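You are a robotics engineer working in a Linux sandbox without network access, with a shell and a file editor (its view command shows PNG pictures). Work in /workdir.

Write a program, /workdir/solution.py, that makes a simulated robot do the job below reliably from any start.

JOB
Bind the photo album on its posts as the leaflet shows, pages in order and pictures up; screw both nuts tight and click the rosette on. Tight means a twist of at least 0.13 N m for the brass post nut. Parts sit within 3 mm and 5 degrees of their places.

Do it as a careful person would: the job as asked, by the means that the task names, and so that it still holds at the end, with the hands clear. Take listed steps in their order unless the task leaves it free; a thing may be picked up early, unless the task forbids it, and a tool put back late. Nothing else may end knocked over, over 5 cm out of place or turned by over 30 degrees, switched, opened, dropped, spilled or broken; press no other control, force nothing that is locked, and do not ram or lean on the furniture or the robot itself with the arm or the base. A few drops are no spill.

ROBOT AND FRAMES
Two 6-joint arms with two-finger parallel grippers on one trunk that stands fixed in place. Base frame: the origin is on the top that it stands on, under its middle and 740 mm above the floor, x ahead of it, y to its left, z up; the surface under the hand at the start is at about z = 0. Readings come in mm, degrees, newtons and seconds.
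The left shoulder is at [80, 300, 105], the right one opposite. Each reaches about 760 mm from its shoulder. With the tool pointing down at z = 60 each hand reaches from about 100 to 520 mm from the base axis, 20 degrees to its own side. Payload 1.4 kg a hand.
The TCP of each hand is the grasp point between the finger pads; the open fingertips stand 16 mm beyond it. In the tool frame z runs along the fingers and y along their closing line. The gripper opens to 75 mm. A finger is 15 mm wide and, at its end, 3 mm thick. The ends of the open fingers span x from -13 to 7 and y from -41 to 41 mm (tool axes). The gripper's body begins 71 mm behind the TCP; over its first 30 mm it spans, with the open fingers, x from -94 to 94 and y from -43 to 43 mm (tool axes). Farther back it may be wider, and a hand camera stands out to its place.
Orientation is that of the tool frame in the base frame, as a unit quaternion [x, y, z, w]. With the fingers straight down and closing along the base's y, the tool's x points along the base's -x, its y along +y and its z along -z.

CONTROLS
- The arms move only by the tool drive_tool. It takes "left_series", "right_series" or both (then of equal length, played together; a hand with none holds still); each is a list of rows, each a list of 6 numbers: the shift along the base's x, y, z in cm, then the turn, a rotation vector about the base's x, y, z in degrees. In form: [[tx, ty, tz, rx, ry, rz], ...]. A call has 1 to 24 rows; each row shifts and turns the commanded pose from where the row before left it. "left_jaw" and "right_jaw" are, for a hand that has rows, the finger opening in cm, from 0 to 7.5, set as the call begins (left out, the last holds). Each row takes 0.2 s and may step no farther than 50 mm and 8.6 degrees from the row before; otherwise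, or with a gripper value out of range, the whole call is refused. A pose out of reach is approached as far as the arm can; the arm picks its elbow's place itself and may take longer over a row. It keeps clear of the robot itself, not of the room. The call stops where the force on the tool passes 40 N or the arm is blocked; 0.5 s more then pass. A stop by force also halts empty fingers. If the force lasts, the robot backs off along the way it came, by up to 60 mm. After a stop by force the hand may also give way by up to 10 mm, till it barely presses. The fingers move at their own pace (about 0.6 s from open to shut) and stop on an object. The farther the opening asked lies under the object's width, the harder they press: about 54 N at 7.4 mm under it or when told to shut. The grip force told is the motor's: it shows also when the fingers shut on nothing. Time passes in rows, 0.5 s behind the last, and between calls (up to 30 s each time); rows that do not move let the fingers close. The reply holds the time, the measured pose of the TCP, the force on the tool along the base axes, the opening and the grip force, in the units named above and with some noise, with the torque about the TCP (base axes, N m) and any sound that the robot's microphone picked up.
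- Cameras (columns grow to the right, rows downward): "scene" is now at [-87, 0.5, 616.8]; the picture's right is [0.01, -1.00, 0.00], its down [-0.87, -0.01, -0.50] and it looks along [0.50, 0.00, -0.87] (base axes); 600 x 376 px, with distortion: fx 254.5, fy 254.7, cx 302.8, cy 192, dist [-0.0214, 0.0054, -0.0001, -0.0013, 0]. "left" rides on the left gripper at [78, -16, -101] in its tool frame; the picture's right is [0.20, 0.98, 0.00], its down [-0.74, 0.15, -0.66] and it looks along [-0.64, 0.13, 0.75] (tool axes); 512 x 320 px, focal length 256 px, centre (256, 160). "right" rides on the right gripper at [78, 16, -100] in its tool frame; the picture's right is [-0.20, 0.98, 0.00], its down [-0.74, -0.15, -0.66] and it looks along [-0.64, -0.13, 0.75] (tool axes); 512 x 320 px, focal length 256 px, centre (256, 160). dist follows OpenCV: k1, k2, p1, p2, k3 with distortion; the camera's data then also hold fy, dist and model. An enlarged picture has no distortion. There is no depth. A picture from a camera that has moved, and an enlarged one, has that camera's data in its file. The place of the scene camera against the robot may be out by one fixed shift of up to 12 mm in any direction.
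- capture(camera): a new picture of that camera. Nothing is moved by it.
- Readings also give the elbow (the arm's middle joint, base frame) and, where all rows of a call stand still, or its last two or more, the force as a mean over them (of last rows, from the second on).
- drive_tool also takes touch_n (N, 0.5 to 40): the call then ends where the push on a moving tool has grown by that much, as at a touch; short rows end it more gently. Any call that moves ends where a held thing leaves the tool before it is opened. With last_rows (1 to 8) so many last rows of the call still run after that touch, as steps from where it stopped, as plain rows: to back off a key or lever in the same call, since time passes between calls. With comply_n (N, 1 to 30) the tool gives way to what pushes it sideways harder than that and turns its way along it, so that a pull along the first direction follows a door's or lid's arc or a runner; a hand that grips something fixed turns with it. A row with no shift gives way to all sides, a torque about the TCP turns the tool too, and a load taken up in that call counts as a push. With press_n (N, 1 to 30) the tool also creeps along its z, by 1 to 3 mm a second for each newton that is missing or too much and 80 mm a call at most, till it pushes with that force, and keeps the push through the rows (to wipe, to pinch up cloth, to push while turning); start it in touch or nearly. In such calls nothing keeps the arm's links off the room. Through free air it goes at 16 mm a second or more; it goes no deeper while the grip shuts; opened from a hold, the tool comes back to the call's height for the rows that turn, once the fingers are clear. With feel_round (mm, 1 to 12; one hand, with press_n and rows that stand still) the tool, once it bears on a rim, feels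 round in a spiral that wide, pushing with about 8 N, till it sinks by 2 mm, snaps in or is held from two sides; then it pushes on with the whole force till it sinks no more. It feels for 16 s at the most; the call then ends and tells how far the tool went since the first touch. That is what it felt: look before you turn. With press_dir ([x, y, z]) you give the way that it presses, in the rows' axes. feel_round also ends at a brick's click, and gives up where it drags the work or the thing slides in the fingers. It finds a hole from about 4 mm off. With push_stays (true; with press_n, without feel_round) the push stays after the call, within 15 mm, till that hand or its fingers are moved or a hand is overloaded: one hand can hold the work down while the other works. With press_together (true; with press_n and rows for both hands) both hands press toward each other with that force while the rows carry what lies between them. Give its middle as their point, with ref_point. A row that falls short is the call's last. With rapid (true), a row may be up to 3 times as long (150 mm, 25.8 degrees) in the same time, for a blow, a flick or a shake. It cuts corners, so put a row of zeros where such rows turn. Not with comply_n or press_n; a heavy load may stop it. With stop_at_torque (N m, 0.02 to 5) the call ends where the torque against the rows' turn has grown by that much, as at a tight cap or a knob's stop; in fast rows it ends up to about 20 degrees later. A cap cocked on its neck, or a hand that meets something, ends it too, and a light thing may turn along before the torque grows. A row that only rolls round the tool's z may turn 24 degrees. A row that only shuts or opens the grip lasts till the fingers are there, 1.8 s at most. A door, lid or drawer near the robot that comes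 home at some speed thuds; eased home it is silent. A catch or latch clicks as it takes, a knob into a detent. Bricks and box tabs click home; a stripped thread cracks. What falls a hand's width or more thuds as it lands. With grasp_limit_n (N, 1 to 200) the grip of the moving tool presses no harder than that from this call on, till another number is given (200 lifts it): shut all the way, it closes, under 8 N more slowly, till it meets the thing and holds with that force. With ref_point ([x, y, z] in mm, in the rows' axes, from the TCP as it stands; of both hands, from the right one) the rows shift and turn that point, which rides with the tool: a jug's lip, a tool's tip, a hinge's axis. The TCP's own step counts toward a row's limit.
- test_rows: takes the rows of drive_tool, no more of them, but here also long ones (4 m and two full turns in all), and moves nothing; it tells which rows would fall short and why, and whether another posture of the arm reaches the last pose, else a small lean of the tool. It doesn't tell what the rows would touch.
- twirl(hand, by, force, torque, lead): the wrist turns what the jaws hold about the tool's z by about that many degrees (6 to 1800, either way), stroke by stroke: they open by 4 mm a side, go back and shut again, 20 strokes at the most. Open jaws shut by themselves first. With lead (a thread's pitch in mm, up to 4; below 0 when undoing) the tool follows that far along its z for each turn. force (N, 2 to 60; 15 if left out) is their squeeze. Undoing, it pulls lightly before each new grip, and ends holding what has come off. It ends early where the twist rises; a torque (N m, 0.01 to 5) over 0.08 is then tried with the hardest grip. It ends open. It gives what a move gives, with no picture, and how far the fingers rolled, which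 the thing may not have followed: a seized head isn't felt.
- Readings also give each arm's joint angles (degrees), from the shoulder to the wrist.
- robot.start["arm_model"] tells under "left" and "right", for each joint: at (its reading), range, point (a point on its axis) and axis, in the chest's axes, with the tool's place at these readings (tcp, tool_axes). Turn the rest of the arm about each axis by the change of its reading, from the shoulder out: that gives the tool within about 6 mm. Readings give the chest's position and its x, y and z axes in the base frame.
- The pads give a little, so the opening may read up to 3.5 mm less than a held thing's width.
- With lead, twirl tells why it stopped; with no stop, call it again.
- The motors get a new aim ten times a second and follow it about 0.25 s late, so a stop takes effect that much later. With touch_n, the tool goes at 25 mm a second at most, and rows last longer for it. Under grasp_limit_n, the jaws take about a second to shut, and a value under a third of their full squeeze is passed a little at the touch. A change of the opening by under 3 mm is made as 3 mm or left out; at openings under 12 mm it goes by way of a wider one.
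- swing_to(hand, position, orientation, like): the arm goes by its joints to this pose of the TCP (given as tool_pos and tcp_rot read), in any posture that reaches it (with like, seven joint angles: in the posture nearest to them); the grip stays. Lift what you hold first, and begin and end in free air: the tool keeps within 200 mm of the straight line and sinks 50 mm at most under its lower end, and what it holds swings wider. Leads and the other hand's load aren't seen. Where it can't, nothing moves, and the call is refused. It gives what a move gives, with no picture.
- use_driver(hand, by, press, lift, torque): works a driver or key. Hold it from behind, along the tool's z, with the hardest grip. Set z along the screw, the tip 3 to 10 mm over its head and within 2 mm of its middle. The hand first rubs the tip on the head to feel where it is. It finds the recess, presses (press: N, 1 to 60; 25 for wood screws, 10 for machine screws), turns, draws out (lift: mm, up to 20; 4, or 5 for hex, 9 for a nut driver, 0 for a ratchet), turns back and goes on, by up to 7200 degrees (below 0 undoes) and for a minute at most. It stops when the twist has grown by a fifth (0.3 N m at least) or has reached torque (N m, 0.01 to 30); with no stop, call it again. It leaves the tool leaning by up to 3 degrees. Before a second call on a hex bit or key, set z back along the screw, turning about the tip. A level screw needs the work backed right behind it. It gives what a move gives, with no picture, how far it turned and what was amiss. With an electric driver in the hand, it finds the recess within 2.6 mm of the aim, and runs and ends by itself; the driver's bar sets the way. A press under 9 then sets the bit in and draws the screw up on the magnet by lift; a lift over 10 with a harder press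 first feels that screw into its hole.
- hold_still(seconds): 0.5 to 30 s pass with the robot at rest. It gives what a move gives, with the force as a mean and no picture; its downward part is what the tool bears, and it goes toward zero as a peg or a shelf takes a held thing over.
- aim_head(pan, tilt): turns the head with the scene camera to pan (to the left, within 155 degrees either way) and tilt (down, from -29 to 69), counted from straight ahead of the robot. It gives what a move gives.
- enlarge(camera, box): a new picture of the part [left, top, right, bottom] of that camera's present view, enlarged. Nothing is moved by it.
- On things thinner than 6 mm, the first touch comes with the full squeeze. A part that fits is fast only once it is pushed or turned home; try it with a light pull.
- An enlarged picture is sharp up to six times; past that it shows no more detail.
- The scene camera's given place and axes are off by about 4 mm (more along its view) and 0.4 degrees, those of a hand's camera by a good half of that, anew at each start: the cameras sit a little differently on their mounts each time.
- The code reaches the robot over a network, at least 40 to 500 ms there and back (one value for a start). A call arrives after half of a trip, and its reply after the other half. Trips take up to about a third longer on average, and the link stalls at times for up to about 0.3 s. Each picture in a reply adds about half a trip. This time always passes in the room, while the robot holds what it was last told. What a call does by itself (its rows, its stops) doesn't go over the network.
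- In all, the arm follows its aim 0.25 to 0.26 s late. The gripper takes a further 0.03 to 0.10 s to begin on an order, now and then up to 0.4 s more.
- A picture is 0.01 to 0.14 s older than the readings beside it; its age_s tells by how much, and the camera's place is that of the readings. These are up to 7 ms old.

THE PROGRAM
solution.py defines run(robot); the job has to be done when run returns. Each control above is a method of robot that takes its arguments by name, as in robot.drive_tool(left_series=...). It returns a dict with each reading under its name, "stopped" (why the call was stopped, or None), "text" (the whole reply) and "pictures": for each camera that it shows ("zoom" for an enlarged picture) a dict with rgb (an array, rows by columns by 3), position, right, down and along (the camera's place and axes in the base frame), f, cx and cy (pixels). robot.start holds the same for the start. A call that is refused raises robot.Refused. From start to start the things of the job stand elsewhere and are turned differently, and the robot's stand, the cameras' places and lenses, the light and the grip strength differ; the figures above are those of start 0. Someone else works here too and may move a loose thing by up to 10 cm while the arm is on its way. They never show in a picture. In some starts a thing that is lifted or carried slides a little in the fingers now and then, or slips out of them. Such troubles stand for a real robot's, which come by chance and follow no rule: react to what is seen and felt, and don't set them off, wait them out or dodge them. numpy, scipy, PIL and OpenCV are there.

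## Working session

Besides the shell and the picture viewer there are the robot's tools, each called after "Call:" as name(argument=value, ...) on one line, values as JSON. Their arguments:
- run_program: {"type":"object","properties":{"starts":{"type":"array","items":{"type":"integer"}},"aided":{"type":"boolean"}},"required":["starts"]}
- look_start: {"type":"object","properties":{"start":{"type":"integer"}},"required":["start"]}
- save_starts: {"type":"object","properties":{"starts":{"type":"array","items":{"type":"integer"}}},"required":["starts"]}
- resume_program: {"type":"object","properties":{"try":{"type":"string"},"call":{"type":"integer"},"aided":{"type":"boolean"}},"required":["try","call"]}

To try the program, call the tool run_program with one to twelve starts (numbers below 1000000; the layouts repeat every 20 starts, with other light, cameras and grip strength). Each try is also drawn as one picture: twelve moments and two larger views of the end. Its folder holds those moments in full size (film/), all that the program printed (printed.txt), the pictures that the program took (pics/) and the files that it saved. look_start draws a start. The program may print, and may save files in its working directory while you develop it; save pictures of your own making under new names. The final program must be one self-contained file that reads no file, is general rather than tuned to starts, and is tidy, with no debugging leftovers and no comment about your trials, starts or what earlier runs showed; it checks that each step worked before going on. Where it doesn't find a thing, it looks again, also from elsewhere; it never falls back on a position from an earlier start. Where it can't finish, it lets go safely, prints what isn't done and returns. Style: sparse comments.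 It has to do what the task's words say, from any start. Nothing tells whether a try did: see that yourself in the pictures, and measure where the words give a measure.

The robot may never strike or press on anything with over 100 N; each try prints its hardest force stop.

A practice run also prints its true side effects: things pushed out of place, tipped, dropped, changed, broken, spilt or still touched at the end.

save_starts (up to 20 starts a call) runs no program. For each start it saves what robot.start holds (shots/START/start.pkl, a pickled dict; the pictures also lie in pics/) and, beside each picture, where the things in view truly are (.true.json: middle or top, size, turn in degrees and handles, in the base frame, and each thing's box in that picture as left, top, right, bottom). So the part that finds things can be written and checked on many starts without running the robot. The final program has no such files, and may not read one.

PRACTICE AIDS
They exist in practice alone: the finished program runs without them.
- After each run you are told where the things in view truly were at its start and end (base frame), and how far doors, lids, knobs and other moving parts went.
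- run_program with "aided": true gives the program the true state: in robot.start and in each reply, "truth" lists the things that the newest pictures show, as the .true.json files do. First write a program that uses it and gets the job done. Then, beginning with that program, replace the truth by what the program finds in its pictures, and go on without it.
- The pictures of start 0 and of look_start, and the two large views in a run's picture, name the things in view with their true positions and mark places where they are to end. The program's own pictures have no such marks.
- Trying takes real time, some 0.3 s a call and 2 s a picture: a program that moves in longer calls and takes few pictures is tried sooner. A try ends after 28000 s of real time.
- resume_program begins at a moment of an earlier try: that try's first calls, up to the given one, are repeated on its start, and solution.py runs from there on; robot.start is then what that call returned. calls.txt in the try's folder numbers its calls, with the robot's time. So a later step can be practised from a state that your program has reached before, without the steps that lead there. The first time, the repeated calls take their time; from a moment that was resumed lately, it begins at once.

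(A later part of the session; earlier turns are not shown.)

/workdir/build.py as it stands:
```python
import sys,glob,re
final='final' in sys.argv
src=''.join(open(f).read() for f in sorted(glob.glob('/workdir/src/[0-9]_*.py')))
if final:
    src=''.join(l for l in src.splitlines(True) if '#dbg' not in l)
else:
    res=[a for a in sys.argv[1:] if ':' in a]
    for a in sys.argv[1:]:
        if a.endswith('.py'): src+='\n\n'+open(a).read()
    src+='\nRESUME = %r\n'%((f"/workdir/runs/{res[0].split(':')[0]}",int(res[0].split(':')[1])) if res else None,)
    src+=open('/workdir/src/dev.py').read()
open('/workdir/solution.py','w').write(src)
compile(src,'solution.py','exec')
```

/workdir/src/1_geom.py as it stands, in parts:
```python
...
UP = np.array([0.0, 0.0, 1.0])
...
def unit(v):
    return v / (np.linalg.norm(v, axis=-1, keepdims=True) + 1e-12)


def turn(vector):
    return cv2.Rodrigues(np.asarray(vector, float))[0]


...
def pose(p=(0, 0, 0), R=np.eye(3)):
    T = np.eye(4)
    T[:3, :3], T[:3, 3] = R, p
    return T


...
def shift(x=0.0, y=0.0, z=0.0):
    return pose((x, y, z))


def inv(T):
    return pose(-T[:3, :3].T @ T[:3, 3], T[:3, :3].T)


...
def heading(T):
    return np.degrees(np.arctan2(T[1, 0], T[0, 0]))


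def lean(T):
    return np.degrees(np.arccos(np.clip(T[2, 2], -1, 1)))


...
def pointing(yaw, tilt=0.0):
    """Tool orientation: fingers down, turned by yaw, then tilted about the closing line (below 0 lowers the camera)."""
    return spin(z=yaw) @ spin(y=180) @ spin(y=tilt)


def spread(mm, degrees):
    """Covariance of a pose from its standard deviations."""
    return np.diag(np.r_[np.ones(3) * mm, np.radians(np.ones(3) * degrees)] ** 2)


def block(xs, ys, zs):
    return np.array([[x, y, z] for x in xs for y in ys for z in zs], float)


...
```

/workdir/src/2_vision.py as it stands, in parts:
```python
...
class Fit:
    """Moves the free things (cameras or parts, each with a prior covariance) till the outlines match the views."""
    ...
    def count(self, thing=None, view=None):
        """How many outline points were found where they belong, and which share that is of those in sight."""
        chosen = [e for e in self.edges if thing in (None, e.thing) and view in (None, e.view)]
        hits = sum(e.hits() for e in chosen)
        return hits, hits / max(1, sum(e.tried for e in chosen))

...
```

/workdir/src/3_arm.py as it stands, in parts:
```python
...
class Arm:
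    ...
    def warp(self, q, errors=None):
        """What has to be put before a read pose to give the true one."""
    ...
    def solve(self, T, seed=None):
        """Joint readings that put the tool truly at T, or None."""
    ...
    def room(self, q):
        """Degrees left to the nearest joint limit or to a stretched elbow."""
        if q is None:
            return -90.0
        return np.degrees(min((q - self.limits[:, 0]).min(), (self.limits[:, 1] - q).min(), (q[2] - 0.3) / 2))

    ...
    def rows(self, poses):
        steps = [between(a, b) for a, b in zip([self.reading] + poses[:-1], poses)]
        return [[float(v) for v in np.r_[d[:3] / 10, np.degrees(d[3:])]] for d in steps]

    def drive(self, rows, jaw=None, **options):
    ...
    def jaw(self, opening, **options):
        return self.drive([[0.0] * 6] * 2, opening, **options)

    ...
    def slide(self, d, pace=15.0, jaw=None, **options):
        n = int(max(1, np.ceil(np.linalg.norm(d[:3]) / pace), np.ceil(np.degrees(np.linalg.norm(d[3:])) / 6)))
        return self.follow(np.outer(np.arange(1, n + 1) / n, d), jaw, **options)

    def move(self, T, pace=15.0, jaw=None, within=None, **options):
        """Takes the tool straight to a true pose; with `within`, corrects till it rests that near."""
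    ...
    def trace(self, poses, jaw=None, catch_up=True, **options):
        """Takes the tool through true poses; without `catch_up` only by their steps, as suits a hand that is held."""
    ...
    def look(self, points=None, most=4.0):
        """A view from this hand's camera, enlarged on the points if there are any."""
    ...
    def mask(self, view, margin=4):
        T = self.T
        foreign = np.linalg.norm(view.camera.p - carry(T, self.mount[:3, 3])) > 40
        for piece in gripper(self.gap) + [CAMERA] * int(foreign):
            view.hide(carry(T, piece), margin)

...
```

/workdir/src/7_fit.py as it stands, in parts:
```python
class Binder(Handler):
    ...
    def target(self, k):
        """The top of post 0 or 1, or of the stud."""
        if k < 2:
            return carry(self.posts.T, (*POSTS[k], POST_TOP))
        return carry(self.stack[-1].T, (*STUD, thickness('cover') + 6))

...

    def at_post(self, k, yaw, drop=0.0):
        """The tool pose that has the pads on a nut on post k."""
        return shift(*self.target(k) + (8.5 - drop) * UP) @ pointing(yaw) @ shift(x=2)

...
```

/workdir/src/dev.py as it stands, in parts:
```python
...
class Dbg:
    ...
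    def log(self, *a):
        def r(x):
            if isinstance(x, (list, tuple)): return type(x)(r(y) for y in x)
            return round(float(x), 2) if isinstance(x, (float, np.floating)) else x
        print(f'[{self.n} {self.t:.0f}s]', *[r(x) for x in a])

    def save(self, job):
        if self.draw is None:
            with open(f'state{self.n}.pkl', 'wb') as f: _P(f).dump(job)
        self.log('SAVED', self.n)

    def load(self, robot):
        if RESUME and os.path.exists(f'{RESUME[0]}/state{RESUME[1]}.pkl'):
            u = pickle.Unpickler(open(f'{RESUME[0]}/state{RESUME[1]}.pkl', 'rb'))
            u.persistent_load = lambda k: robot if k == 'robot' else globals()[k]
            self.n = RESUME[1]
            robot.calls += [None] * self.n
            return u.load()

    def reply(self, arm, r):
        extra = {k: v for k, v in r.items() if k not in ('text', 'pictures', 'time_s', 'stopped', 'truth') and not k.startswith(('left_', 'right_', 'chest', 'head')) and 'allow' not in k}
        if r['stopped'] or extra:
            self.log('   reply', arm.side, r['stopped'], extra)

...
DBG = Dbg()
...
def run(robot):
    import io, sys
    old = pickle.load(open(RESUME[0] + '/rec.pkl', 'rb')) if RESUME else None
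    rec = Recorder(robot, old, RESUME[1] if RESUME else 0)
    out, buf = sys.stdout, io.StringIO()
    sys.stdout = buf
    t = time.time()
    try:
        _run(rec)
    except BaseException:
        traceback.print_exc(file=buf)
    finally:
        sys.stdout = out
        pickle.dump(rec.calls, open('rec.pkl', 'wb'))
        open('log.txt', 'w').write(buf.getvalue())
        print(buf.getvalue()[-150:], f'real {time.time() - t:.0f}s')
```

```bash
cd /workdir && python3 - <<'E'
import re
s=open('src/dev.py').read()
s=s.replace("print(f'[{self.n} {self.t:.0f}s]'","print(f'[{self.n} {self.t:.0f}s {time.time() - self.t0:.0f}r]'").replace("    t = 0.0\n","    t = 0.0\n    t0 = time.time()\n")
s=s.replace("        pickle.dump(rec.calls","        pickle.dump(rec.calls")
open('src/dev.py','w').write(s)
s=open('src/7_fit.py').read()
i=s.index("    def at_post")
s=s[:i]+'''    def at_post(self, arm, k, yaw):
        """The tool pose that has the pads on a nut on post k, leaning outward if the arm's reach asks for that."""
        top = self.target(k)
        across = np.cross(unit((top - arm.pivots[0]) * [1, 1, 0]), UP)
        for angle in np.radians(np.arange(0, 10, 0.5)):
            T = pose(top, turn(across * angle)) @ pointing(yaw) @ shift(2, 0, -11.5)
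            if arm.room(arm.solve(T)) > 2.5:
                break
        return T

    def arc(self, arm, k, start, end, step=8.0):
        return [self.at_post(arm, k, yaw) for yaw in np.linspace(start, end, int(np.ceil(abs(end - start) / step)) + 1)]
'''
open('src/7_fit.py','w').write(s)
E
cat > /tmp/e8.py <<'E'
def show(tag,r,arm):
    DBG.log(tag,r['stopped'],arm.T[:3,3],(heading(arm.T))%360-180,arm.gap,r['left_grip_force'],arm.force,r['left_torque'])
def run(robot):
    job = DBG.load(robot)
    job.__class__ = Binder
    arm=job.arms[0];nut=job.nut;k=0
    lo,hi=-135,55
    show('down',arm.slide(np.r_[0,0,-2,0,0,0],pace=2),arm)
    yaw=lambda:heading(arm.T)%360-180
    def height():
        v=job.arms[1].look(job.target(0)+block(*[(-25,25)]*3),6);v.camera=job.eye
        nut.T=shift(*job.target(0))@shift(z=-9)
        arm.mask(v)
        f=Fit([v],[nut],{nut:spread((.3,.3,4),.2)},(5,2,1));DBG.log('nut',nut.p-job.target(0),f.count())
        for t in robot.calls[-1][2].get('truth',[]):
            if 'nut' in t['name']: DBG.log('   TRUE',{a:b for a,b in t.items() if a not in('box','name','size')})
    show('first',arm.trace(job.arc(arm,k,yaw(),lo),catch_up=False),arm)
    show('open',arm.jaw(40),arm)
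    height()
    show('back',arm.trace(job.arc(arm,k,yaw(),hi)),arm)
    show('fix',arm.move(job.at_post(arm,k,hi),within=1),arm)
    poses=job.arc(arm,k,hi,lo)
    q,readings=arm.q,[]
    for T in poses:
        q=arm.solve(inv(arm.fix)@T,q);readings.append(inv(arm.warp(q))@inv(arm.fix)@T)
    F=np.array(arm.rows(readings))[1:]
    F2=np.array(arm.rows(readings[::2]))[1:]
    F3=np.array(arm.rows(readings[::3]))[1:]
    DBG.log(len(F),np.linalg.norm(F[:,3:],axis=1).max(),[round(lean(T)) for T in poses])
    for i in range(7):
        show('shut',arm.drive([[0.0]*6],0,grasp_limit_n=10),arm)
        r=arm.drive(F.tolist()) if i<3 else arm.drive(F2.tolist(),rapid=True)
        show('TURN',r,arm)
        show('open',arm.drive([[0.0]*6],40),arm)
        height()
        show('back',arm.drive((-F2[::-1] if i<3 else -F3[::-1]).tolist(),rapid=True),arm)
    job.F=F;job.F2=F2;job.F3=F3
    DBG.save(job)
E
python3 build.py 021_start0:592 /tmp/e8.py; python3 -c "
import json;print(json.load(open('shots/0/pics/000_scene.true.json'))[0] if isinstance(json.load(open('shots/0/pics/000_scene.true.json')),list) else list(json.load(open('shots/0/pics/000_scene.true.json')).items())[0][0])" 2>&1 | cut -c1-400
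```

```text
time_s
```

```bash
cd /workdir && python3 -c "
import json;d=json.load(open('shots/0/pics/000_scene.true.json'));print(d.keys());
for k,v in d.items():
    if isinstance(v,list) and v and isinstance(v[0],dict): print(k,[t for t in v if 'nut' in str(t)][0])
" 2>&1 | cut -c1-600; python3 - <<'E'
import pickle
r=pickle.load(open('/workdir/shots/0/start.pkl','rb'));print([k for k in r.keys()]); 
t=r.get('truth'); print(type(t), str(t)[:300])
E
```

```text
dict_keys(['time_s', 'things'])
things {'name': 'brass post nut', 'centre': [187.0, 244.0, 10.0], 'size': [21.0, 21.0, 14.0], 'yaw': -90.0, 'tilt': 90, 'foot_top_z': [-3.0, 23.0], 'box': [207, 210, 216, 218]}
['stopped', 'text', 'time_s', 'left_tool_pos', 'left_tcp_rot', 'left_force', 'left_torque', 'left_finger_gap', 'left_grip_force', 'left_joint angles', 'left_elbow', 'right_tool_pos', 'right_tcp_rot', 'right_force', 'right_torque', 'right_finger_gap', 'right_grip_force', 'right_joint angles', 'right_elbow', 'chest position', 'chest axes', 'head pan, tilt', 'pictures', 'arm_model']
<class 'NoneType'> None
```

Call:
resume_program(try="021_start0", call=592, aided=true)

```text
start 0: the program ran to its end; ended at 754 s after 43 calls; force stops 0; side effects: none; picture: runs/023_start0/film.png
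truly, at the start (base frame, mm): blue album page middle [341.0, 282.0, 23.0], turned -90.0 degrees; brown spacer strip middle [255.0, -108.0, 21.0], turned -90.0 degrees; yellow album page middle [515.0, -108.0, 23.0], turned -90.0 degrees; brown spacer strip middle [305.0, -108.0, 21.0], turned -90.0 degrees; pink album page middle [515.0, 282.0, 23.0], turned -90.0 degrees; brown spacer strip middle [355.0, -108.0, 21.0], turned -90.0 degrees; green album page middle [254.0, 282.0, 23.0], turned -90.0 degrees; brown spacer strip middle [455.0, 87.0, 21.0], turned -90.0 degrees; orange album page middle [428.0, -108.0, 23.0], turned -90.0 degrees; brown spacer strip middle [505.0, 87.0, 21.0], turned -90.0 degrees; teal front cover middle [428.0, 282.0, 24.0], turned -90.0 degrees; brass post nut middle [187.0, 244.0, 10.0], turned -90.0 degrees; brass post nut middle [143.0, 143.0, 7.0], turned 139.0 degrees; red rosette stud middle [239.0, 66.0, 15.0], turned -153.0 degrees; letter e block middle [418.0, -282.0, 21.0], turned -93.0 degrees; heart block middle [344.0, -282.0, 21.0], turned -89.0 degrees
truly, at the end (base frame, mm): blue album page middle [350.0, 88.0, 17.0], turned -90.0 degrees; brown spacer strip middle [371.0, 87.0, 19.0], turned -90.0 degrees; yellow album page middle [351.0, 88.0, 24.0], turned -90.0 degrees; brown spacer strip middle [371.0, 87.0, 26.0], turned -90.0 degrees; pink album page middle [351.0, 87.0, 31.0], turned -90.0 degrees; brown spacer strip middle [370.0, 87.0, 33.0], turned -90.0 degrees; green album page middle [350.0, 88.0, 38.0], turned -90.0 degrees; brown spacer strip middle [371.0, 87.0, 40.0], turned -90.0 degrees; orange album page middle [351.0, 87.0, 45.0], turned -90.0 degrees; brown spacer strip middle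 [371.0, 87.0, 47.0], turned -90.0 degrees; teal front cover middle [351.0, 87.0, 54.0], turned -90.0 degrees; brass post nut middle [213.0, 184.0, 20.0], turned -176.0 degrees; brass post nut middle [371.0, 37.0, 63.0], turned -175.0 degrees; red rosette stud middle [239.0, 66.0, 15.0], turned -153.0 degrees; teal back cover middle [351.0, 87.0, 37.0], turned -90.0 degrees; grey project board middle [380.0, 87.0, 10.0], turned -90.0 degrees
_top_z': [56.0, 70.0]}
[635 754s 258r] back None [379.04  38.07  77.46] 54.71 40.0 0.0 [ 5.2 -3.3  1.1] [0.04, 0.04, -0.06]
[635 754s 258r] SAVED 635
 real 256s
```

```bash
cd /workdir && sed -e "s/'centre': //; s/'tilt'/t/; s/'foot_top_z'//" runs/023_start0/log.txt | cut -c1-170
```

```text
[593 662s 10r] down None [380.5   39.2   76.92] -105.26 19.5 31.4 [ 3.8 -3.4  5.4] [0.01, 0.13, 0.0]
[594 664s 18r] first None [380.84  39.38  76.41] -134.42 19.5 32.3 [0.1 0.  2.2] [-0.11, -0.05, 0.06]
[595 665s 21r] open None [380.93  39.18  75.97] -134.42 40.5 0.0 [-2.8  1.3 -0.9] [0.03, 0.03, 0.02]
[596 665s 22r] nut [-0.13  0.08 -7.  ] (28, 0.3)
[596 665s 22r]    TRUE {[213.0, 184.0, 20.0], 'yaw': -176.0, t: 90, : [6.0, 33.0]}
[596 665s 22r]    TRUE {[370.0, 37.0, 65.0], 'yaw': 56.0, t: 0, : [58.0, 72.0]}
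[597 672s 25r] back None [380.45  40.72  76.19] 53.93 40.5 0.0 [-4.   3.5 -1.9] [-0.05, -0.03, -0.06]
[600 675s 26r] fix None [379.37  39.    77.25] 54.96 40.5 0.1 [ 3.  -1.3  0. ] [-0.01, 0.05, -0.03]
[600 675s 26r] 24 7.94 [180, 180, 180, 180, 180, 180, 180, 180, 180, 180, 180, 180, 180, 180, 180, 180, 180, 180, 180, 180, 180, 180, 180, 180, 180]
[601 678s 30r] shut None [379.89  39.19  77.52] 55.22 20.3 10.2 [0.9 0.  0.4] [0.02, 0.02, 0.01]
[602 683s 62r] TURN None [382.06  40.89  77.04] -134.18 20.3 9.8 [-2.9  2.2 -0.7] [-0.1, -0.05, 0.07]
[603 685s 66r] open None [382.25  40.76  77.2 ] -134.33 40.3 0.0 [ 0.3 -0.9  0.6] [-0.02, 0.03, 0.03]
[604 685s 66r] nut [ 0.05  0.02 -6.35] (57, 0.57)
[604 685s 66r]    TRUE {[213.0, 184.0, 20.0], 'yaw': -176.0, t: 90, : [6.0, 33.0]}
[604 685s 66r]    TRUE {[371.0, 37.0, 65.0], 'yaw': -132.0, t: 0, : [58.0, 72.0]}
[605 688s 68r] back None [379.07  38.49  77.32] 54.96 40.3 0.1 [ 3.8 -3.   1.2] [-0.01, 0.02, -0.07]
[606 691s 75r] shut None [379.47  38.15  77.87] 54.97 20.2 11.2 [-0.7  0.3  0.3] [0.03, 0.05, 0.01]
[607 697s 105r] TURN None [382.75  41.59  77.63] -134.17 20.2 11.4 [ 4.1 -3.   2.4] [-0.02, 0.0, 0.07]
[608 698s 108r] open None [382.46  42.28  76.63] -134.53 40.0 0.1 [ 2.5 -2.6  0.6] [-0.06, 0.03, 0.03]
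[609 698s 109r] nut [ 0.1  -0.   -6.57] (53, 0.55)
[609 698s 109r]    TRUE {[213.0, 184.0, 20.0], 'yaw': -176.0, t: 90, : [6.0, 33.0]}
[609 698s 109r]    TRUE {[371.0, 38.0, 65.0], 'yaw': 39.0, t: 0, : [58.0, 72.0]}
[610 702s 111r] back None [378.56  39.82  76.34] 54.71 40.0 0.0 [-3.2  2.7 -1.1] [-0.01, -0.04, -0.09]
[611 705s 117r] shut None [379.45  39.51  77.21] 54.96 19.9 10.9 [ 1.7 -1.2 -0.1] [0.03, 0.0, 0.0]
[612 710s 145r] TURN None [382.06  40.99  76.92] -134.33 19.9 10.8 [ 2.8 -2.8  4.8] [-0.05, -0.01, 0.03]
[613 712s 148r] open None [381.97  42.18  76.02] -134.43 39.9 0.0 [ 2.7 -1.7  1. ] [0.01, -0.03, 0.05]
[614 712s 149r] nut [ 0.1  -0.02 -6.82] (52, 0.55)
[614 712s 149r]    TRUE {[213.0, 184.0, 20.0], 'yaw': -176.0, t: 90, : [6.0, 33.0]}
[614 712s 149r]    TRUE {[371.0, 38.0, 64.0], 'yaw': -149.0, t: 0, : [57.0, 71.0]}
[615 715s 150r] back None [378.98  39.61  76.53] 54.8 39.9 0.1 [ 3.5 -2.5  0.3] [0.01, 0.02, -0.04]
[616 718s 154r] shut None [379.65  39.08  78.01] 54.96 20.3 8.0 [-0.4  0.6  0.1] [-0.03, -0.05, -0.02]
[617 721s 173r] TURN None [382.54  41.48  77.69] -134.54 20.2 6.4 [ 5.6 -4.6  1.8] [0.0, 0.07, 0.02]
[618 722s 177r] open None [381.87  42.05  78.44] -134.69 40.0 0.0 [-1.6  1.4 -0.6] [-0.03, 0.02, 0.06]
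[619 722s 177r] nut [ 0.13 -0.01 -7.21] (61, 0.62)
[619 722s 177r]    TRUE {[213.0, 184.0, 20.0], 'yaw': -176.0, t: 90, : [6.0, 33.0]}
[619 722s 177r]    TRUE {[371.0, 38.0, 64.0], 'yaw': 30.0, t: 0, : [57.0, 71.0]}
[620 725s 179r] back None [378.53  39.24  77.01] 54.45 40.0 0.0 [-0.4  0.4  0.3] [0.0, 0.01, -0.01]
[621 727s 184r] shut None [379.76  39.5   77.68] 54.96 20.2 11.3 [-3.   1.2  0.5] [0.01, 0.02, 0.02]
[622 730s 199r] TURN None [382.35  41.78  77.67] -134.69 20.2 10.9 [ 3.6 -3.4  2.3] [-0.02, -0.03, 0.07]
[623 732s 202r] open None [381.66  41.54  77.25] -134.69 40.0 0.1 [ 1.2 -0.4  0.3] [-0.06, 0.01, 0.01]
[624 732s 203r] nut [ 0.24 -0.07 -7.6 ] (60, 0.63)
[624 732s 203r]    TRUE {[213.0, 184.0, 20.0], 'yaw': -176.0, t: 90, : [6.0, 33.0]}
[624 732s 203r]    TRUE {[371.0, 38.0, 63.0], 'yaw': -157.0, t: 0, : [56.0, 70.0]}
[625 735s 204r] back None [380.04  39.25  77.15] 54.6 40.0 0.1 [-3.3  0.7 -1.6] [-0.02, -0.04, -0.04]
[626 737s 209r] shut None [379.99  39.42  78.34] 54.86 20.4 7.7 [ 2.6 -2.1  2.3] [0.06, -0.02, -0.02]
[627 740s 225r] TURN None [382.75  41.74  78.05] -134.68 20.4 7.3 [ 2.8 -3.3  3.4] [0.04, -0.02, 0.05]
[628 741s 228r] open None [382.45  41.63  77.87] -134.68 39.5 0.1 [-3.9  2.3 -1.5] [-0.04, -0.01, 0.05]
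[629 741s 229r] nut [ 0.25 -0.06 -7.95] (63, 0.63)
[629 741s 229r]    TRUE {[213.0, 184.0, 20.0], 'yaw': -176.0, t: 90, : [6.0, 33.0]}
[629 741s 229r]    TRUE {[371.0, 38.0, 63.0], 'yaw': 15.0, t: 0, : [56.0, 70.0]}
[630 744s 230r] back None [379.24  37.81  76.32] 54.7 39.5 0.1 [ 2.  -2.3 -1.2] [-0.04, -0.02, -0.05]
[631 747s 234r] shut None [379.47  38.38  77.39] 54.96 20.2 8.4 [ 0.6  0.  -0.1] [0.0, -0.01, 0.02]
[632 750s 252r] TURN None [383.23  41.68  77.4 ] -134.42 20.2 8.9 [ 4.7 -4.2  2. ] [0.08, 0.06, 0.07]
[633 751s 256r] open None [381.83  42.35  76.96] -134.68 40.0 0.1 [-1.7  3.4 -2.2] [0.02, -0.01, 0.05]
[634 751s 257r] nut [ 0.44 -0.15 -8.6 ] (62, 0.65)
[634 751s 257r]    TRUE {[213.0, 184.0, 20.0], 'yaw': -176.0, t: 90, : [6.0, 33.0]}
[634 751s 257r]    TRUE {[371.0, 37.0, 63.0], 'yaw': -175.0, t: 0, : [56.0, 70.0]}
[635 754s 258r] back None [379.04  38.07  77.46] 54.71 40.0 0.0 [ 5.2 -3.3  1.1] [0.04, 0.04, -0.06]
[635 754s 258r] SAVED 635
```

```bash
cd /workdir && cat > /tmp/e9.py <<'E'
def show(tag,r,arm):
    DBG.log(tag,r['stopped'],arm.T[:3,3],(heading(arm.T))%360-180,arm.gap,r['left_grip_force'],arm.force,r['left_torque'])
def height(job,robot):
    nut=job.nut;arm=job.arms[0]
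    v=job.arms[1].look(job.target(0)+block(*[(-25,25)]*3),6);v.camera=job.eye
    nut.T=shift(*job.target(0))@shift(z=-9)
    arm.mask(v)
    f=Fit([v],[nut],{nut:spread((.3,.3,4),.2)},(5,2,1));DBG.log('nut',nut.p-job.target(0),f.count(),[(t['centre'],t['yaw']) for t in robot.calls[-1][2].get('truth',[]) if 'nut' in t['name'] and t['centre'][2]>40])
def run(robot):
    job = DBG.load(robot)
    arm=job.arms[0]
    F,F2,F3=job.F,job.F2,job.F3
    for i in range(10):
        DBG.save(job)
        arm.drive([[0.0]*6],0,grasp_limit_n=10)
        r=arm.drive(F2.tolist(),rapid=True)
        show('TURN',r,arm)
        arm.drive([[0.0]*6],40)
        height(job,robot)
        arm.drive((-F3[::-1]).tolist(),rapid=True)
    DBG.save(job)
E
python3 build.py 023_start0:635 /tmp/e9.py
```

```text
(no output)
```

Call:
resume_program(try="023_start0", call=635, aided=true)

```text
start 0: the program ran to its end; ended at 850 s after 50 calls; force stops 0; side effects: none; picture: runs/024_start0/film.png
truly, at the start (base frame, mm): blue album page middle [341.0, 282.0, 23.0], turned -90.0 degrees; brown spacer strip middle [255.0, -108.0, 21.0], turned -90.0 degrees; yellow album page middle [515.0, -108.0, 23.0], turned -90.0 degrees; brown spacer strip middle [305.0, -108.0, 21.0], turned -90.0 degrees; pink album page middle [515.0, 282.0, 23.0], turned -90.0 degrees; brown spacer strip middle [355.0, -108.0, 21.0], turned -90.0 degrees; green album page middle [254.0, 282.0, 23.0], turned -90.0 degrees; brown spacer strip middle [455.0, 87.0, 21.0], turned -90.0 degrees; orange album page middle [428.0, -108.0, 23.0], turned -90.0 degrees; brown spacer strip middle [505.0, 87.0, 21.0], turned -90.0 degrees; teal front cover middle [428.0, 282.0, 24.0], turned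 -90.0 degrees; brass post nut middle [187.0, 244.0, 10.0], turned -90.0 degrees; brass post nut middle [143.0, 143.0, 7.0], turned 139.0 degrees; red rosette stud middle [239.0, 66.0, 15.0], turned -153.0 degrees; letter e block middle [418.0, -282.0, 21.0], turned -93.0 degrees; heart block middle [344.0, -282.0, 21.0], turned -89.0 degrees
truly, at the end (base frame, mm): blue album page middle [370.0, 99.0, 21.0], turned -127.0 degrees; brown spacer strip middle [387.0, 86.0, 20.0], turned -127.0 degrees; yellow album page middle [372.0, 98.0, 28.0], turned -127.0 degrees; brown spacer strip middle [387.0, 85.0, 27.0], turned -127.0 degrees; pink album page middle [372.0, 97.0, 35.0], turned -127.0 degrees; brown spacer strip middle [387.0, 85.0, 34.0], turned -127.0 degrees; green album page middle [372.0, 97.0, 42.0], turned -127.0 degrees; brown spacer strip middle [389.0, 85.0, 41.0], turned -127.0 degrees; orange album page middle [373.0, 95.0, 48.0], turned -127.0 degrees; brown spacer strip middle [390.0, 84.0, 47.0], turned -127.0 degrees; teal front cover middle [375.0, 96.0, 57.0], turned -127.0 degrees; brass post nut middle [212.0, 184.0, 20.0], turned -176.0 degrees; brass post nut middle [361.0, 43.0, 61.0], turned 26.0 degrees; red rosette stud middle [239.0, 66.0, 15.0], turned -153.0 degrees; teal back cover middle [372.0, 97.0, 40.0], turned -127.0 degrees; grey project board middle [380.0, 87.0, 10.0], turned -90.0 degrees
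ached as far as the arm can': 'row 5 (row 5: joint 4 at its end (1 is at the shoulder); short by 2.0 mm and 16.0 degrees)'}
[685 850s 446r] SAVED 685
 real 198s
```

```bash
cd /workdir && cut -c1-170 runs/024_start0/log.txt; cat runs/024_start0/printed.txt | tail -3 | cut -c1-200
```

```text
[635 0s 249r] SAVED 635
[637 760s 270r] TURN None [383.06  41.27  77.52] -134.58 19.9 11.5 [ 3.5 -3.5  1.6] [-0.02, -0.04, 0.05]
[639 761s 273r] nut [ 0.51 -0.18 -9.06] (62, 0.63) [([371.0, 37.0, 62.0], -2.0)]
[640 764s 274r] SAVED 640
[642 770s 290r] TURN None [382.52  40.73  78.77] -134.53 20.3 8.2 [ 3.9 -3.4  4.2] [0.0, 0.01, 0.05]
[644 771s 293r] nut [ 0.58 -0.21 -9.49] (74, 0.7) [([371.0, 37.0, 62.0], 172.0)]
[645 774s 294r] SAVED 645
[647 779s 311r] TURN None [382.7   40.64  78.84] -134.53 20.4 6.4 [ 2.8 -3.7  5.1] [0.0, 0.03, 0.05]
[649 780s 314r] nut [ 0.73 -0.28 -9.98] (64, 0.65) [([371.0, 37.0, 61.0], -15.0)]
[650 783s 315r] SAVED 650
[652 789s 330r] TURN None [383.3   40.83  79.17] -134.42 20.2 9.1 [ 3.5 -4.2  3.2] [-0.07, 0.02, 0.05]
[654 790s 333r] nut [  0.86  -0.35 -10.47] (66, 0.63) [([371.0, 37.0, 61.0], 155.0)]
[655 793s 334r] SAVED 655
[657 798s 349r] TURN None [382.25  42.14  78.04] -134.43 20.4 9.6 [ 2.1 -2.8  1.6] [-0.02, -0.05, 0.05]
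[659 800s 351r] nut [ -0.24   0.14 -10.47] (72, 0.67) [([370.0, 37.0, 61.0], 80.0)]
[660 802s 352r] SAVED 660
[662 809s 367r]    reply left stopped in row 10 (left hand): the held thing left the tool; the commanded pose is now the measured one {'stopped in row 10 (left hand)': 't
[662 809s 367r] TURN stopped in row 10 (left hand): the held thing left the tool; the commanded pose is now the measured one [381.14  28.89  76.3 ] -97.1 0.0 0.1 [-0.4 -1
[664 810s 368r] nut [  0.31  -0.14 -10.06] (50, 0.59) [([371.0, 38.0, 61.0], 78.0)]
[665 813s 374r]    reply left None {'left hand out of reach, approached as far as the arm can': 'row 8 (row 8: joint 6 at its end (1 is at the shoulder); short by 2.0 mm 
[665 813s 374r] SAVED 665
[667 819s 393r] TURN None [384.78  28.86  77.51] -107.62 0.0 36.1 [ 4.  -5.4  0.7] [-0.01, 0.02, 0.05]
[669 820s 396r] nut [ -0.05   0.02 -10.47] (5, 0.08) [([363.0, 37.0, 66.0], 79.0)]
[670 823s 403r] SAVED 670
[672 829s 423r]    reply left stopped in row 11 (left hand): the held thing left the tool; the commanded pose is now the measured one {'stopped in row 11 (left hand)': 't
[672 829s 423r] TURN stopped in row 11 (left hand): the held thing left the tool; the commanded pose is now the measured one [388.27  48.12  83.34] -84.44 0.0 0.1 [-0.1 -
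[674 830s 427r] nut [ -0.11   0.03 -13.53] (28, 0.26) [([365.0, 33.0, 61.0], 29.0)]
[675 832s 430r]    reply left None {'left hand out of reach, approached as far as the arm can': 'row 2 (row 2: joint 4 at its end (1 is at the shoulder); short by 3.0 mm 
[675 832s 430r] SAVED 675
[677 838s 439r]    reply left None {'left hand out of reach, approached as far as the arm can': 'row 8 (row 8: joint 6 at its end (1 is at the shoulder); short by 2.0 mm 
[677 838s 439r] TURN None [392.22  37.06  87.31] -161.34 0.0 10.2 [ 1.9 -1.8  1.1] [0.01, -0.07, -0.01]
[679 839s 441r] nut [-0.03  0.01 -8.72] (20, 0.19) [([361.0, 43.0, 61.0], 26.0)]
[680 841s 442r]    reply left None {'left hand out of reach, approached as far as the arm can': 'row 5 (row 5: joint 4 at its end (1 is at the shoulder); short by 2.0 mm 
[680 841s 442r] SAVED 680
[682 846s 444r]    reply left None {'left hand out of reach, approached as far as the arm can': 'row 7 (row 7: joint 6 at its end (1 is at the shoulder); short by 1.0 mm 
[682 846s 444r] TURN None [392.13  32.51  91.68] -161.83 0.0 31.9 [ 1.9 -2.5  0.1] [0.03, -0.04, 0.05]
[684 848s 445r] nut [ 0.24 -0.11 -8.39] (15, 0.14) [([361.0, 43.0, 61.0], 26.0)]
[685 850s 446r]    reply left None {'left hand out of reach, approached as far as the arm can': 'row 5 (row 5: joint 4 at its end (1 is at the shoulder); short by 2.0 mm 
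[685 850s 446r] SAVED 685
ached as far as the arm can': 'row 5 (row 5: joint 4 at its end (1 is at the shoulder); short by 2.0 mm and 16.0 degrees)'}
[685 850s 446r] SAVED 685
 real 198s
```

```bash
cd /workdir && cat > /tmp/e10.py <<'E'
def show(tag,r,arm):
    DBG.log(tag,r['stopped'],arm.T[:3,3],(heading(arm.T))%360-180,arm.gap,r['left_grip_force'],arm.force,r['left_torque'])
def height(job,robot):
    nut=job.nut;arm=job.arms[0]
    v=job.arms[1].look(job.target(0)+block(*[(-25,25)]*3),6);v.camera=job.eye
    DBG.log('nut',[(t['centre'],t['yaw']) for t in robot.calls[-1][2].get('truth',[]) if ('nut' in t['name'] and t['centre'][2]>40) or 'front' in t['name']])
def run(robot):
    job = DBG.load(robot)
    arm=job.arms[0]
    yaw=lambda:heading(arm.T)%360-180
    arm.drive([[0.0]*6],0,grasp_limit_n=18)
    r=arm.drive(job.F[:16].tolist(),stop_at_torque=0.08)
    show('TURN',r,arm);height(job,robot)
    DBG.save(job)
    for g in (18,30,54):
        show('open',arm.drive([[0.0]*6],40),arm)
        arm.trace(job.arc(arm,0,yaw(),20))
        arm.move(job.at_post(arm,0,20),within=1)
        show('shut',arm.drive([[0.0]*6]*2,0,grasp_limit_n=g),arm);height(job,robot)
        y=20
        for i in range(10):
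            r=arm.trace(job.arc(arm,0,y,y-3),catch_up=False);y-=3
            show('step',r,arm)
            if i%3==0: height(job,robot)
        DBG.save(job)
    show('open',arm.drive([[0.0]*6],40),arm);height(job,robot)
E
python3 build.py 024_start0:655 /tmp/e10.py
```

```text
(no output)
```

Call:
resume_program(try="024_start0", call=655, aided=true)

```text
start 0: the program ran to its end; ended at 862 s after 65 calls; force stops 0; side effects: none; picture: runs/025_start0/film.png
truly, at the start (base frame, mm): blue album page middle [341.0, 282.0, 23.0], turned -90.0 degrees; brown spacer strip middle [255.0, -108.0, 21.0], turned -90.0 degrees; yellow album page middle [515.0, -108.0, 23.0], turned -90.0 degrees; brown spacer strip middle [305.0, -108.0, 21.0], turned -90.0 degrees; pink album page middle [515.0, 282.0, 23.0], turned -90.0 degrees; brown spacer strip middle [355.0, -108.0, 21.0], turned -90.0 degrees; green album page middle [254.0, 282.0, 23.0], turned -90.0 degrees; brown spacer strip middle [455.0, 87.0, 21.0], turned -90.0 degrees; orange album page middle [428.0, -108.0, 23.0], turned -90.0 degrees; brown spacer strip middle [505.0, 87.0, 21.0], turned -90.0 degrees; teal front cover middle [428.0, 282.0, 24.0], turned -90.0 degrees; brass post nut middle [187.0, 244.0, 10.0], turned -90.0 degrees; brass post nut middle [143.0, 143.0, 7.0], turned 139.0 degrees; red rosette stud middle [239.0, 66.0, 15.0], turned -153.0 degrees; letter e block middle [418.0, -282.0, 21.0], turned -93.0 degrees; heart block middle [344.0, -282.0, 21.0], turned -89.0 degrees
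truly, at the end (base frame, mm): blue album page middle [350.0, 88.0, 17.0], turned -91.0 degrees; brown spacer strip middle [371.0, 88.0, 19.0], turned -91.0 degrees; yellow album page middle [351.0, 88.0, 24.0], turned -90.0 degrees; brown spacer strip middle [370.0, 87.0, 26.0], turned -91.0 degrees; pink album page middle [350.0, 88.0, 31.0], turned -91.0 degrees; brown spacer strip middle [370.0, 87.0, 33.0], turned -91.0 degrees; green album page middle [350.0, 88.0, 38.0], turned -90.0 degrees; brown spacer strip middle [371.0, 88.0, 40.0], turned -91.0 degrees; orange album page middle [351.0, 87.0, 45.0], turned -91.0 degrees; brown spacer strip middle [371.0, 88.0, 47.0], turned -91.0 degrees; teal front cover middle [351.0, 88.0, 54.0], turned -90.0 degrees; brass post nut middle [213.0, 184.0, 20.0], turned -176.0 degrees; brass post nut middle [370.0, 37.0, 61.0], turned 38.0 degrees; red rosette stud middle [239.0, 66.0, 15.0], turned -153.0 degrees; teal back cover middle [350.0, 88.0, 37.0], turned -91.0 degrees; grey project board middle [380.0, 87.0, 10.0], turned -90.0 degrees
8.61  41.6   77.85] -9.2 40.2 0.0 [ 1.  -0.3  1. ] [0.01, 0.02, 0.02]
[720 862s 274r] nut [([351.0, 88.0, 54.0], -90.0), ([370.0, 37.0, 61.0], 38.0)]
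 real 182s
```

```bash
cd /workdir && cut -c1-190 runs/025_start0/log.txt
```

```text
[657 801s 117r]    reply left stopped in row 10 (left hand): the torque grew by the amount asked; the commanded pose is now the measured one {'stopped in row 10 (left hand)': 'the torque gre
[657 801s 117r] TURN stopped in row 10 (left hand): the torque grew by the amount asked; the commanded pose is now the measured one [377.18  41.1   78.59] -13.82 19.7 15.5 [ 1.4 -0.9  0.3] [
[658 801s 118r] nut [([351.0, 88.0, 54.0], -90.0), ([369.0, 37.0, 61.0], 92.0)]
[658 801s 118r] SAVED 658
[659 802s 121r] open None [376.46  40.29  78.47] -13.7 39.8 0.0 [ 2.2 -0.5  0.4] [0.02, -0.02, -0.02]
[662 808s 126r] shut None [379.15  40.83  77.63] 20.27 19.7 14.9 [ 3.5 -3.   2.4] [0.08, 0.02, -0.04]
[663 808s 127r] nut [([351.0, 88.0, 54.0], -90.0), ([370.0, 37.0, 61.0], 92.0)]
[664 810s 131r] step None [378.3   40.12  77.51] 18.3 19.7 14.4 [-5.6  1.7  0. ] [0.1, 0.06, 0.1]
[665 810s 132r] nut [([351.0, 88.0, 54.0], -90.0), ([369.0, 37.0, 61.0], 91.0)]
[666 811s 137r] step None [378.33  40.4   77.41] 15.29 19.7 14.5 [-5.7  3.6 -0.6] [-0.01, 0.04, 0.15]
[667 812s 141r] step None [378.38  40.36  77.38] 12.4 19.6 15.7 [-5.7  3.7  0. ] [-0.05, 0.05, 0.12]
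[668 813s 145r] step None [378.74  39.85  77.5 ] 9.74 19.6 16.4 [-1.2  0.9  1.2] [0.04, 0.05, 0.1]
[669 813s 146r] nut [([351.0, 88.0, 54.0], -90.0), ([369.0, 37.0, 61.0], 86.0)]
[670 814s 150r] step None [378.69  40.25  77.43] 6.63 19.6 15.3 [-5.6  3.9 -0.8] [-0.05, 0.03, 0.17]
[671 815s 153r] step None [379.18  40.35  77.86] 3.65 19.7 15.8 [ 2.6 -1.4  1.1] [0.14, 0.0, 0.1]
[672 816s 158r] step None [378.68  40.43  77.6 ] 0.67 19.7 16.2 [-5.2  3.8  0.6] [0.03, 0.05, 0.1]
[673 816s 159r] nut [([351.0, 88.0, 54.0], -90.0), ([369.0, 37.0, 61.0], 79.0)]
[674 818s 163r] step None [379.27  40.29  77.87] -2.31 19.7 16.5 [ 5.6 -4.3  4.3] [0.12, 0.01, 0.13]
[675 819s 167r] step None [379.68  39.95  77.84] -5.29 19.7 16.2 [ 4.4 -4.2  2.1] [0.14, 0.01, 0.09]
[676 820s 171r] step None [379.59  39.81  77.65] -8.39 19.7 16.9 [ 3.6 -3.5  3.3] [0.1, 0.03, 0.12]
[677 820s 172r] nut [([351.0, 88.0, 54.0], -90.0), ([370.0, 37.0, 61.0], 74.0)]
[677 820s 172r] SAVED 677
[678 822s 175r] open None [379.22  40.95  77.87] -8.97 39.8 0.0 [-3.4  1.1 -0.4] [-0.01, -0.04, 0.02]
[684 830s 181r] shut None [378.96  40.02  76.7 ] 20.16 19.9 26.2 [-2.5  1.8 -0.2] [-0.05, -0.02, 0.0]
[685 830s 182r] nut [([351.0, 88.0, 54.0], -90.0), ([370.0, 37.0, 61.0], 74.0)]
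[686 831s 186r] step None [378.62  39.3   77.  ] 18.52 19.9 26.3 [-4.3  2.7  0.4] [0.01, -0.03, 0.07]
[687 831s 187r] nut [([351.0, 88.0, 54.0], -90.0), ([370.0, 37.0, 61.0], 73.0)]
[688 833s 191r] step None [377.8   39.27  76.98] 15.29 19.9 26.1 [-5.2  4.   0.3] [-0.11, -0.04, 0.13]
[689 834s 194r] step None [378.15  39.58  76.87] 12.73 19.9 26.2 [-4.2  2.   0.1] [0.18, 0.05, 0.1]
[690 835s 197r] step None [377.73  39.44  76.79] 9.39 19.9 26.7 [-3.3  3.3 -0.3] [0.06, 0.05, 0.11]
[691 835s 198r] nut [([351.0, 88.0, 54.0], -90.0), ([369.0, 37.0, 61.0], 67.0)]
[692 836s 202r] step None [377.78  39.86  77.  ] 6.29 20.0 26.9 [ 5.  -3.6  5.8] [0.17, 0.04, 0.09]
[693 837s 205r] step None [377.45  39.71  76.73] 3.54 20.0 26.9 [-4.1  2.7  0.2] [0.07, 0.06, 0.16]
[694 838s 208r] step None [377.45  39.79  76.83] 0.33 19.9 26.3 [-6.6  3.6 -0.2] [0.0, -0.03, 0.11]
[695 838s 209r] nut [([351.0, 88.0, 54.0], -90.0), ([370.0, 37.0, 61.0], 64.0)]
[696 839s 213r] step None [377.44  39.85  76.94] -2.54 19.7 25.8 [-5.5  4.4  0. ] [0.0, -0.01, 0.12]
[697 841s 219r] step None [377.78  39.66  76.53] -5.98 19.6 31.4 [-0.6  1.5  0.5] [-0.03, 0.03, 0.07]
[698 842s 222r] step None [377.87  39.71  76.51] -8.85 19.5 30.6 [-1.4  2.3  0.2] [0.04, 0.01, 0.1]
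[699 842s 224r] nut [([351.0, 88.0, 54.0], -90.0), ([370.0, 37.0, 61.0], 63.0)]
[699 842s 224r] SAVED 699
[700 844s 226r] open None [377.92  39.84  76.53] -9.42 39.5 0.1 [-1.6  0.5  1. ] [0.01, -0.02, 0.02]
[703 848s 230r] shut None [378.83  40.29  77.1 ] 20.17 19.3 54.5 [ 3.5 -2.5  1.4] [0.01, 0.02, -0.04]
[704 848s 231r] nut [([351.0, 88.0, 54.0], -90.0), ([370.0, 37.0, 61.0], 63.0)]
[705 850s 234r] step None [377.87  40.31  77.95] 18.41 19.3 54.8 [-3.7  2.   0.9] [-0.1, -0.02, 0.17]
[706 850s 235r] nut [([351.0, 89.0, 54.0], -90.0), ([370.0, 38.0, 61.0], 62.0)]
[707 851s 239r] step None [378.04  40.49  78.2 ] 15.86 19.2 53.7 [-1.5  1.1 -0.5] [-0.01, 0.02, 0.1]
[708 852s 242r] step None [378.27  40.58  78.17] 12.84 19.2 54.1 [-4.8  2.5  0.2] [0.0, -0.01, 0.15]
[709 853s 246r] step None [377.91  40.37  78.03] 9.84 19.2 53.7 [ 5.9 -5.2  2.9] [0.29, 0.01, 0.14]
[710 853s 247r] nut [([351.0, 89.0, 54.0], -90.0), ([370.0, 38.0, 61.0], 55.0)]
[711 854s 251r] step None [378.18  40.66  78.11] 6.85 19.2 53.5 [-5.3  3.  -4.3] [-0.1, -0.02, 0.2]
[712 855s 255r] step None [378.08  40.31  78.03] 4.1 19.2 54.0 [ 2.2 -1.1  0.7] [0.11, 0.02, 0.22]
[713 856s 259r] step None [377.66  40.18  78.07] 0.89 19.2 53.6 [-7.1  4.5 -3.4] [-0.01, 0.03, 0.27]
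[714 856s 260r] nut [([351.0, 89.0, 55.0], -90.0), ([369.0, 38.0, 62.0], 46.0)]
[715 858s 264r] step None [377.87  40.15  77.8 ] -1.85 19.2 53.9 [-5.   3.   0.3] [-0.02, -0.03, 0.21]
[716 859s 267r] step None [377.56  40.01  77.86] -4.72 19.2 53.8 [-4.5  3.4 -0.5] [-0.02, 0.02, 0.18]
[717 860s 270r] step None [377.77  40.16  77.94] -7.59 19.2 53.9 [-4.7  4.5 -2.8] [-0.22, 0.0, 0.28]
[718 860s 272r] nut [([351.0, 88.0, 55.0], -91.0), ([369.0, 38.0, 62.0], 38.0)]
[718 860s 272r] SAVED 718
[719 862s 274r] open None [378.61  41.6   77.85] -9.2 40.2 0.0 [ 1.  -0.3  1. ] [0.01, 0.02, 0.02]
[720 862s 274r] nut [([351.0, 88.0, 54.0], -90.0), ([370.0, 37.0, 61.0], 38.0)]
```

```bash
cd /workdir && cat > /tmp/e11.py <<'E'
def show(tag,r,arm):
    DBG.log(tag,(r['stopped'] or '')[:60],arm.T[:3,3],(heading(arm.T))%360-180,arm.gap,r['left_grip_force'],arm.force,r['left_torque'], [l for l in r['text'].split('\n') if 'sound' in l or 'crack' in l])
def height(job,robot):
    nut=job.nut;arm=job.arms[0]
    v=job.arms[1].look(job.target(0)+block(*[(-25,25)]*3),6);v.camera=job.eye
    DBG.log('nut',[(t['centre'],t['yaw']) for t in robot.calls[-1][2].get('truth',[]) if ('nut' in t['name'] and t['centre'][2]>40) or 'front' in t['name']])
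def run(robot):
    job = DBG.load(robot)
    arm=job.arms[0]
    yaw=lambda:heading(arm.T)%360-180
    for tq in (0.1,0.14,0.18,0.22,0.26,0.3,0.36,0.44,0.55,0.7):
        arm.drive([[0.0]*6],40)
        arm.trace(job.arc(arm,0,yaw(),20))
        arm.move(job.at_post(arm,0,20),within=1)
        r=arm.drive([[0.0]*6]*1,0,grasp_limit_n=200)
        r=arm.trace(job.arc(arm,0,20,-40,3),catch_up=False,stop_at_torque=tq)
        show(f'tq {tq}',r,arm);height(job,robot)
        if arm.gap<15: break
    show('open',arm.drive([[0.0]*6],40),arm);height(job,robot)
E
python3 build.py 025_start0:658 /tmp/e11.py; sed -i "s/if r\['stopped'\] or extra:/if (r['stopped'] and 'torque grew' not in r['stopped']) or (extra and not r['stopped']):/" src/dev.py; python3 build.py 025_start0:658 /tmp/e11.py
```

```text
(no output)
```

Call:
resume_program(try="025_start0", call=658, aided=true)

```text
start 0: the program ran to its end; ended at 891 s after 58 calls; force stops 0; side effects: none; picture: runs/026_start0/film.png
truly, at the start (base frame, mm): blue album page middle [341.0, 282.0, 23.0], turned -90.0 degrees; brown spacer strip middle [255.0, -108.0, 21.0], turned -90.0 degrees; yellow album page middle [515.0, -108.0, 23.0], turned -90.0 degrees; brown spacer strip middle [305.0, -108.0, 21.0], turned -90.0 degrees; pink album page middle [515.0, 282.0, 23.0], turned -90.0 degrees; brown spacer strip middle [355.0, -108.0, 21.0], turned -90.0 degrees; green album page middle [254.0, 282.0, 23.0], turned -90.0 degrees; brown spacer strip middle [455.0, 87.0, 21.0], turned -90.0 degrees; orange album page middle [428.0, -108.0, 23.0], turned -90.0 degrees; brown spacer strip middle [505.0, 87.0, 21.0], turned -90.0 degrees; teal front cover middle [428.0, 282.0, 24.0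], turned -90.0 degrees; brass post nut middle [187.0, 244.0, 10.0], turned -90.0 degrees; brass post nut middle [143.0, 143.0, 7.0], turned 139.0 degrees; red rosette stud middle [239.0, 66.0, 15.0], turned -153.0 degrees; letter e block middle [418.0, -282.0, 21.0], turned -93.0 degrees; heart block middle [344.0, -282.0, 21.0], turned -89.0 degrees
truly, at the end (base frame, mm): blue album page middle [349.0, 89.0, 17.0], turned -91.0 degrees; brown spacer strip middle [370.0, 88.0, 19.0], turned -91.0 degrees; yellow album page middle [350.0, 89.0, 24.0], turned -90.0 degrees; brown spacer strip middle [370.0, 88.0, 26.0], turned -91.0 degrees; pink album page middle [350.0, 88.0, 31.0], turned -91.0 degrees; brown spacer strip middle [369.0, 88.0, 33.0], turned -91.0 degrees; green album page middle [349.0, 89.0, 38.0], turned -90.0 degrees; brown spacer strip middle [370.0, 88.0, 40.0], turned -91.0 degrees; orange album page middle [350.0, 88.0, 45.0], turned -91.0 degrees; brown spacer strip middle [370.0, 88.0, 47.0], turned -91.0 degrees; teal front cover middle [350.0, 89.0, 54.0], turned -90.0 degrees; brass post nut middle [212.0, 185.0, 20.0], turned -176.0 degrees; brass post nut middle [369.0, 38.0, 61.0], turned 8.0 degrees; red rosette stud middle [239.0, 66.0, 15.0], turned -153.0 degrees; grey project board middle [380.0, 87.0, 10.0], turned -90.0 degrees; teal back cover middle [350.0, 88.0, 37.0], turned -90.0 degrees
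 33.95  74.69] -38.63 40.0 0.1 [-1.5  1.2 -1.9] [0.0, -0.01, -0.06] []
[716 890s 221r] nut [([350.0, 89.0, 54.0], -90.0), ([369.0, 38.0, 61.0], 8.0)]
 real 195s
```

```bash
cd /workdir && cut -c1-220 runs/026_start0/log.txt
```

```text
[663 809s 43r] tq 0.1 stopped in row 4 (left hand): the torque grew by the amount  [376.98  39.58  76.85] 12.62 19.3 53.6 [ 5.3 -3.   1.5] [0.29, 0.12, -0.09] []
[664 809s 44r] nut [([351.0, 88.0, 54.0], -90.0), ([370.0, 38.0, 61.0], 85.0)]
[672 825s 79r] tq 0.14 stopped in row 14 (left hand): the torque grew by the amount [378.6   40.65  76.27] -16.69 19.2 54.3 [ 3.4 -1.8  2. ] [-0.05, 0.05, -0.08] []
[673 825s 80r] nut [([350.0, 88.0, 54.0], -90.0), ([369.0, 37.0, 61.0], 57.0)]
[678 834s 97r] tq 0.18 stopped in row 6 (left hand): the torque grew by the amount  [378.63  40.31  77.54] 7.44 19.2 53.8 [ 2.3 -2.4  1.1] [0.23, 0.08, -0.07] []
[679 834s 98r] nut [([351.0, 89.0, 54.0], -90.0), ([370.0, 38.0, 61.0], 52.0)]
[684 843s 117r] tq 0.22 stopped in row 9 (left hand): the torque grew by the amount  [378.86  40.12  77.04] -3.12 19.2 53.6 [ 1.9 -1.5 -0.5] [0.1, 0.08, -0.08] []
[685 843s 117r] nut [([351.0, 88.0, 54.0], -90.0), ([370.0, 37.0, 61.0], 42.0)]
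[692 854s 136r] tq 0.26 stopped in row 6 (left hand): the torque grew by the amount  [379.42  39.98  76.91] 6.97 19.5 54.2 [ 0.2 -0.8  0.7] [0.02, 0.05, 0.01] []
[693 854s 137r] nut [([351.0, 88.0, 54.0], -90.0), ([370.0, 37.0, 61.0], 29.0)]
[698 862s 152r] tq 0.3 stopped in row 5 (left hand): the torque grew by the amount  [377.92  39.87  76.88] 11.35 19.2 54.6 [ 4.8 -2.2  2.6] [0.17, 0.01, -0.02] []
[699 862s 153r] nut [([351.0, 88.0, 54.0], -90.0), ([370.0, 37.0, 61.0], 27.0)]
[706 874s 178r] tq 0.36 stopped in row 10 (left hand): the torque grew by the amount [379.17  39.89  76.74] -4.94 19.2 54.0 [ 2.7 -2.9  1.9] [-0.04, 0.04, 0.0] []
[707 874s 180r] nut [([351.0, 88.0, 54.0], -90.0), ([370.0, 37.0, 61.0], 13.0)]
[713 889s 218r]    reply left stopped in row 20 (left hand): the held thing left the tool; the commanded pose is now the measured one {'stopped in row 20 (left hand)': 'the held thing left the tool; the commanded pose is
[713 889s 218r] tq 0.44 stopped in row 20 (left hand): the held thing left the tool; [389.66  33.07  74.62] -38.52 0.0 39.0 [ 1.2 -0.9  0.5] [-0.02, -0.03, 0.0] []
[714 889s 219r] nut [([350.0, 89.0, 54.0], -90.0), ([369.0, 38.0, 61.0], 8.0)]
[715 890s 221r] open  [388.35  33.95  74.69] -38.63 40.0 0.1 [-1.5  1.2 -1.9] [0.0, -0.01, -0.06] []
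[716 890s 221r] nut [([350.0, 89.0, 54.0], -90.0), ([369.0, 38.0, 61.0], 8.0)]
```

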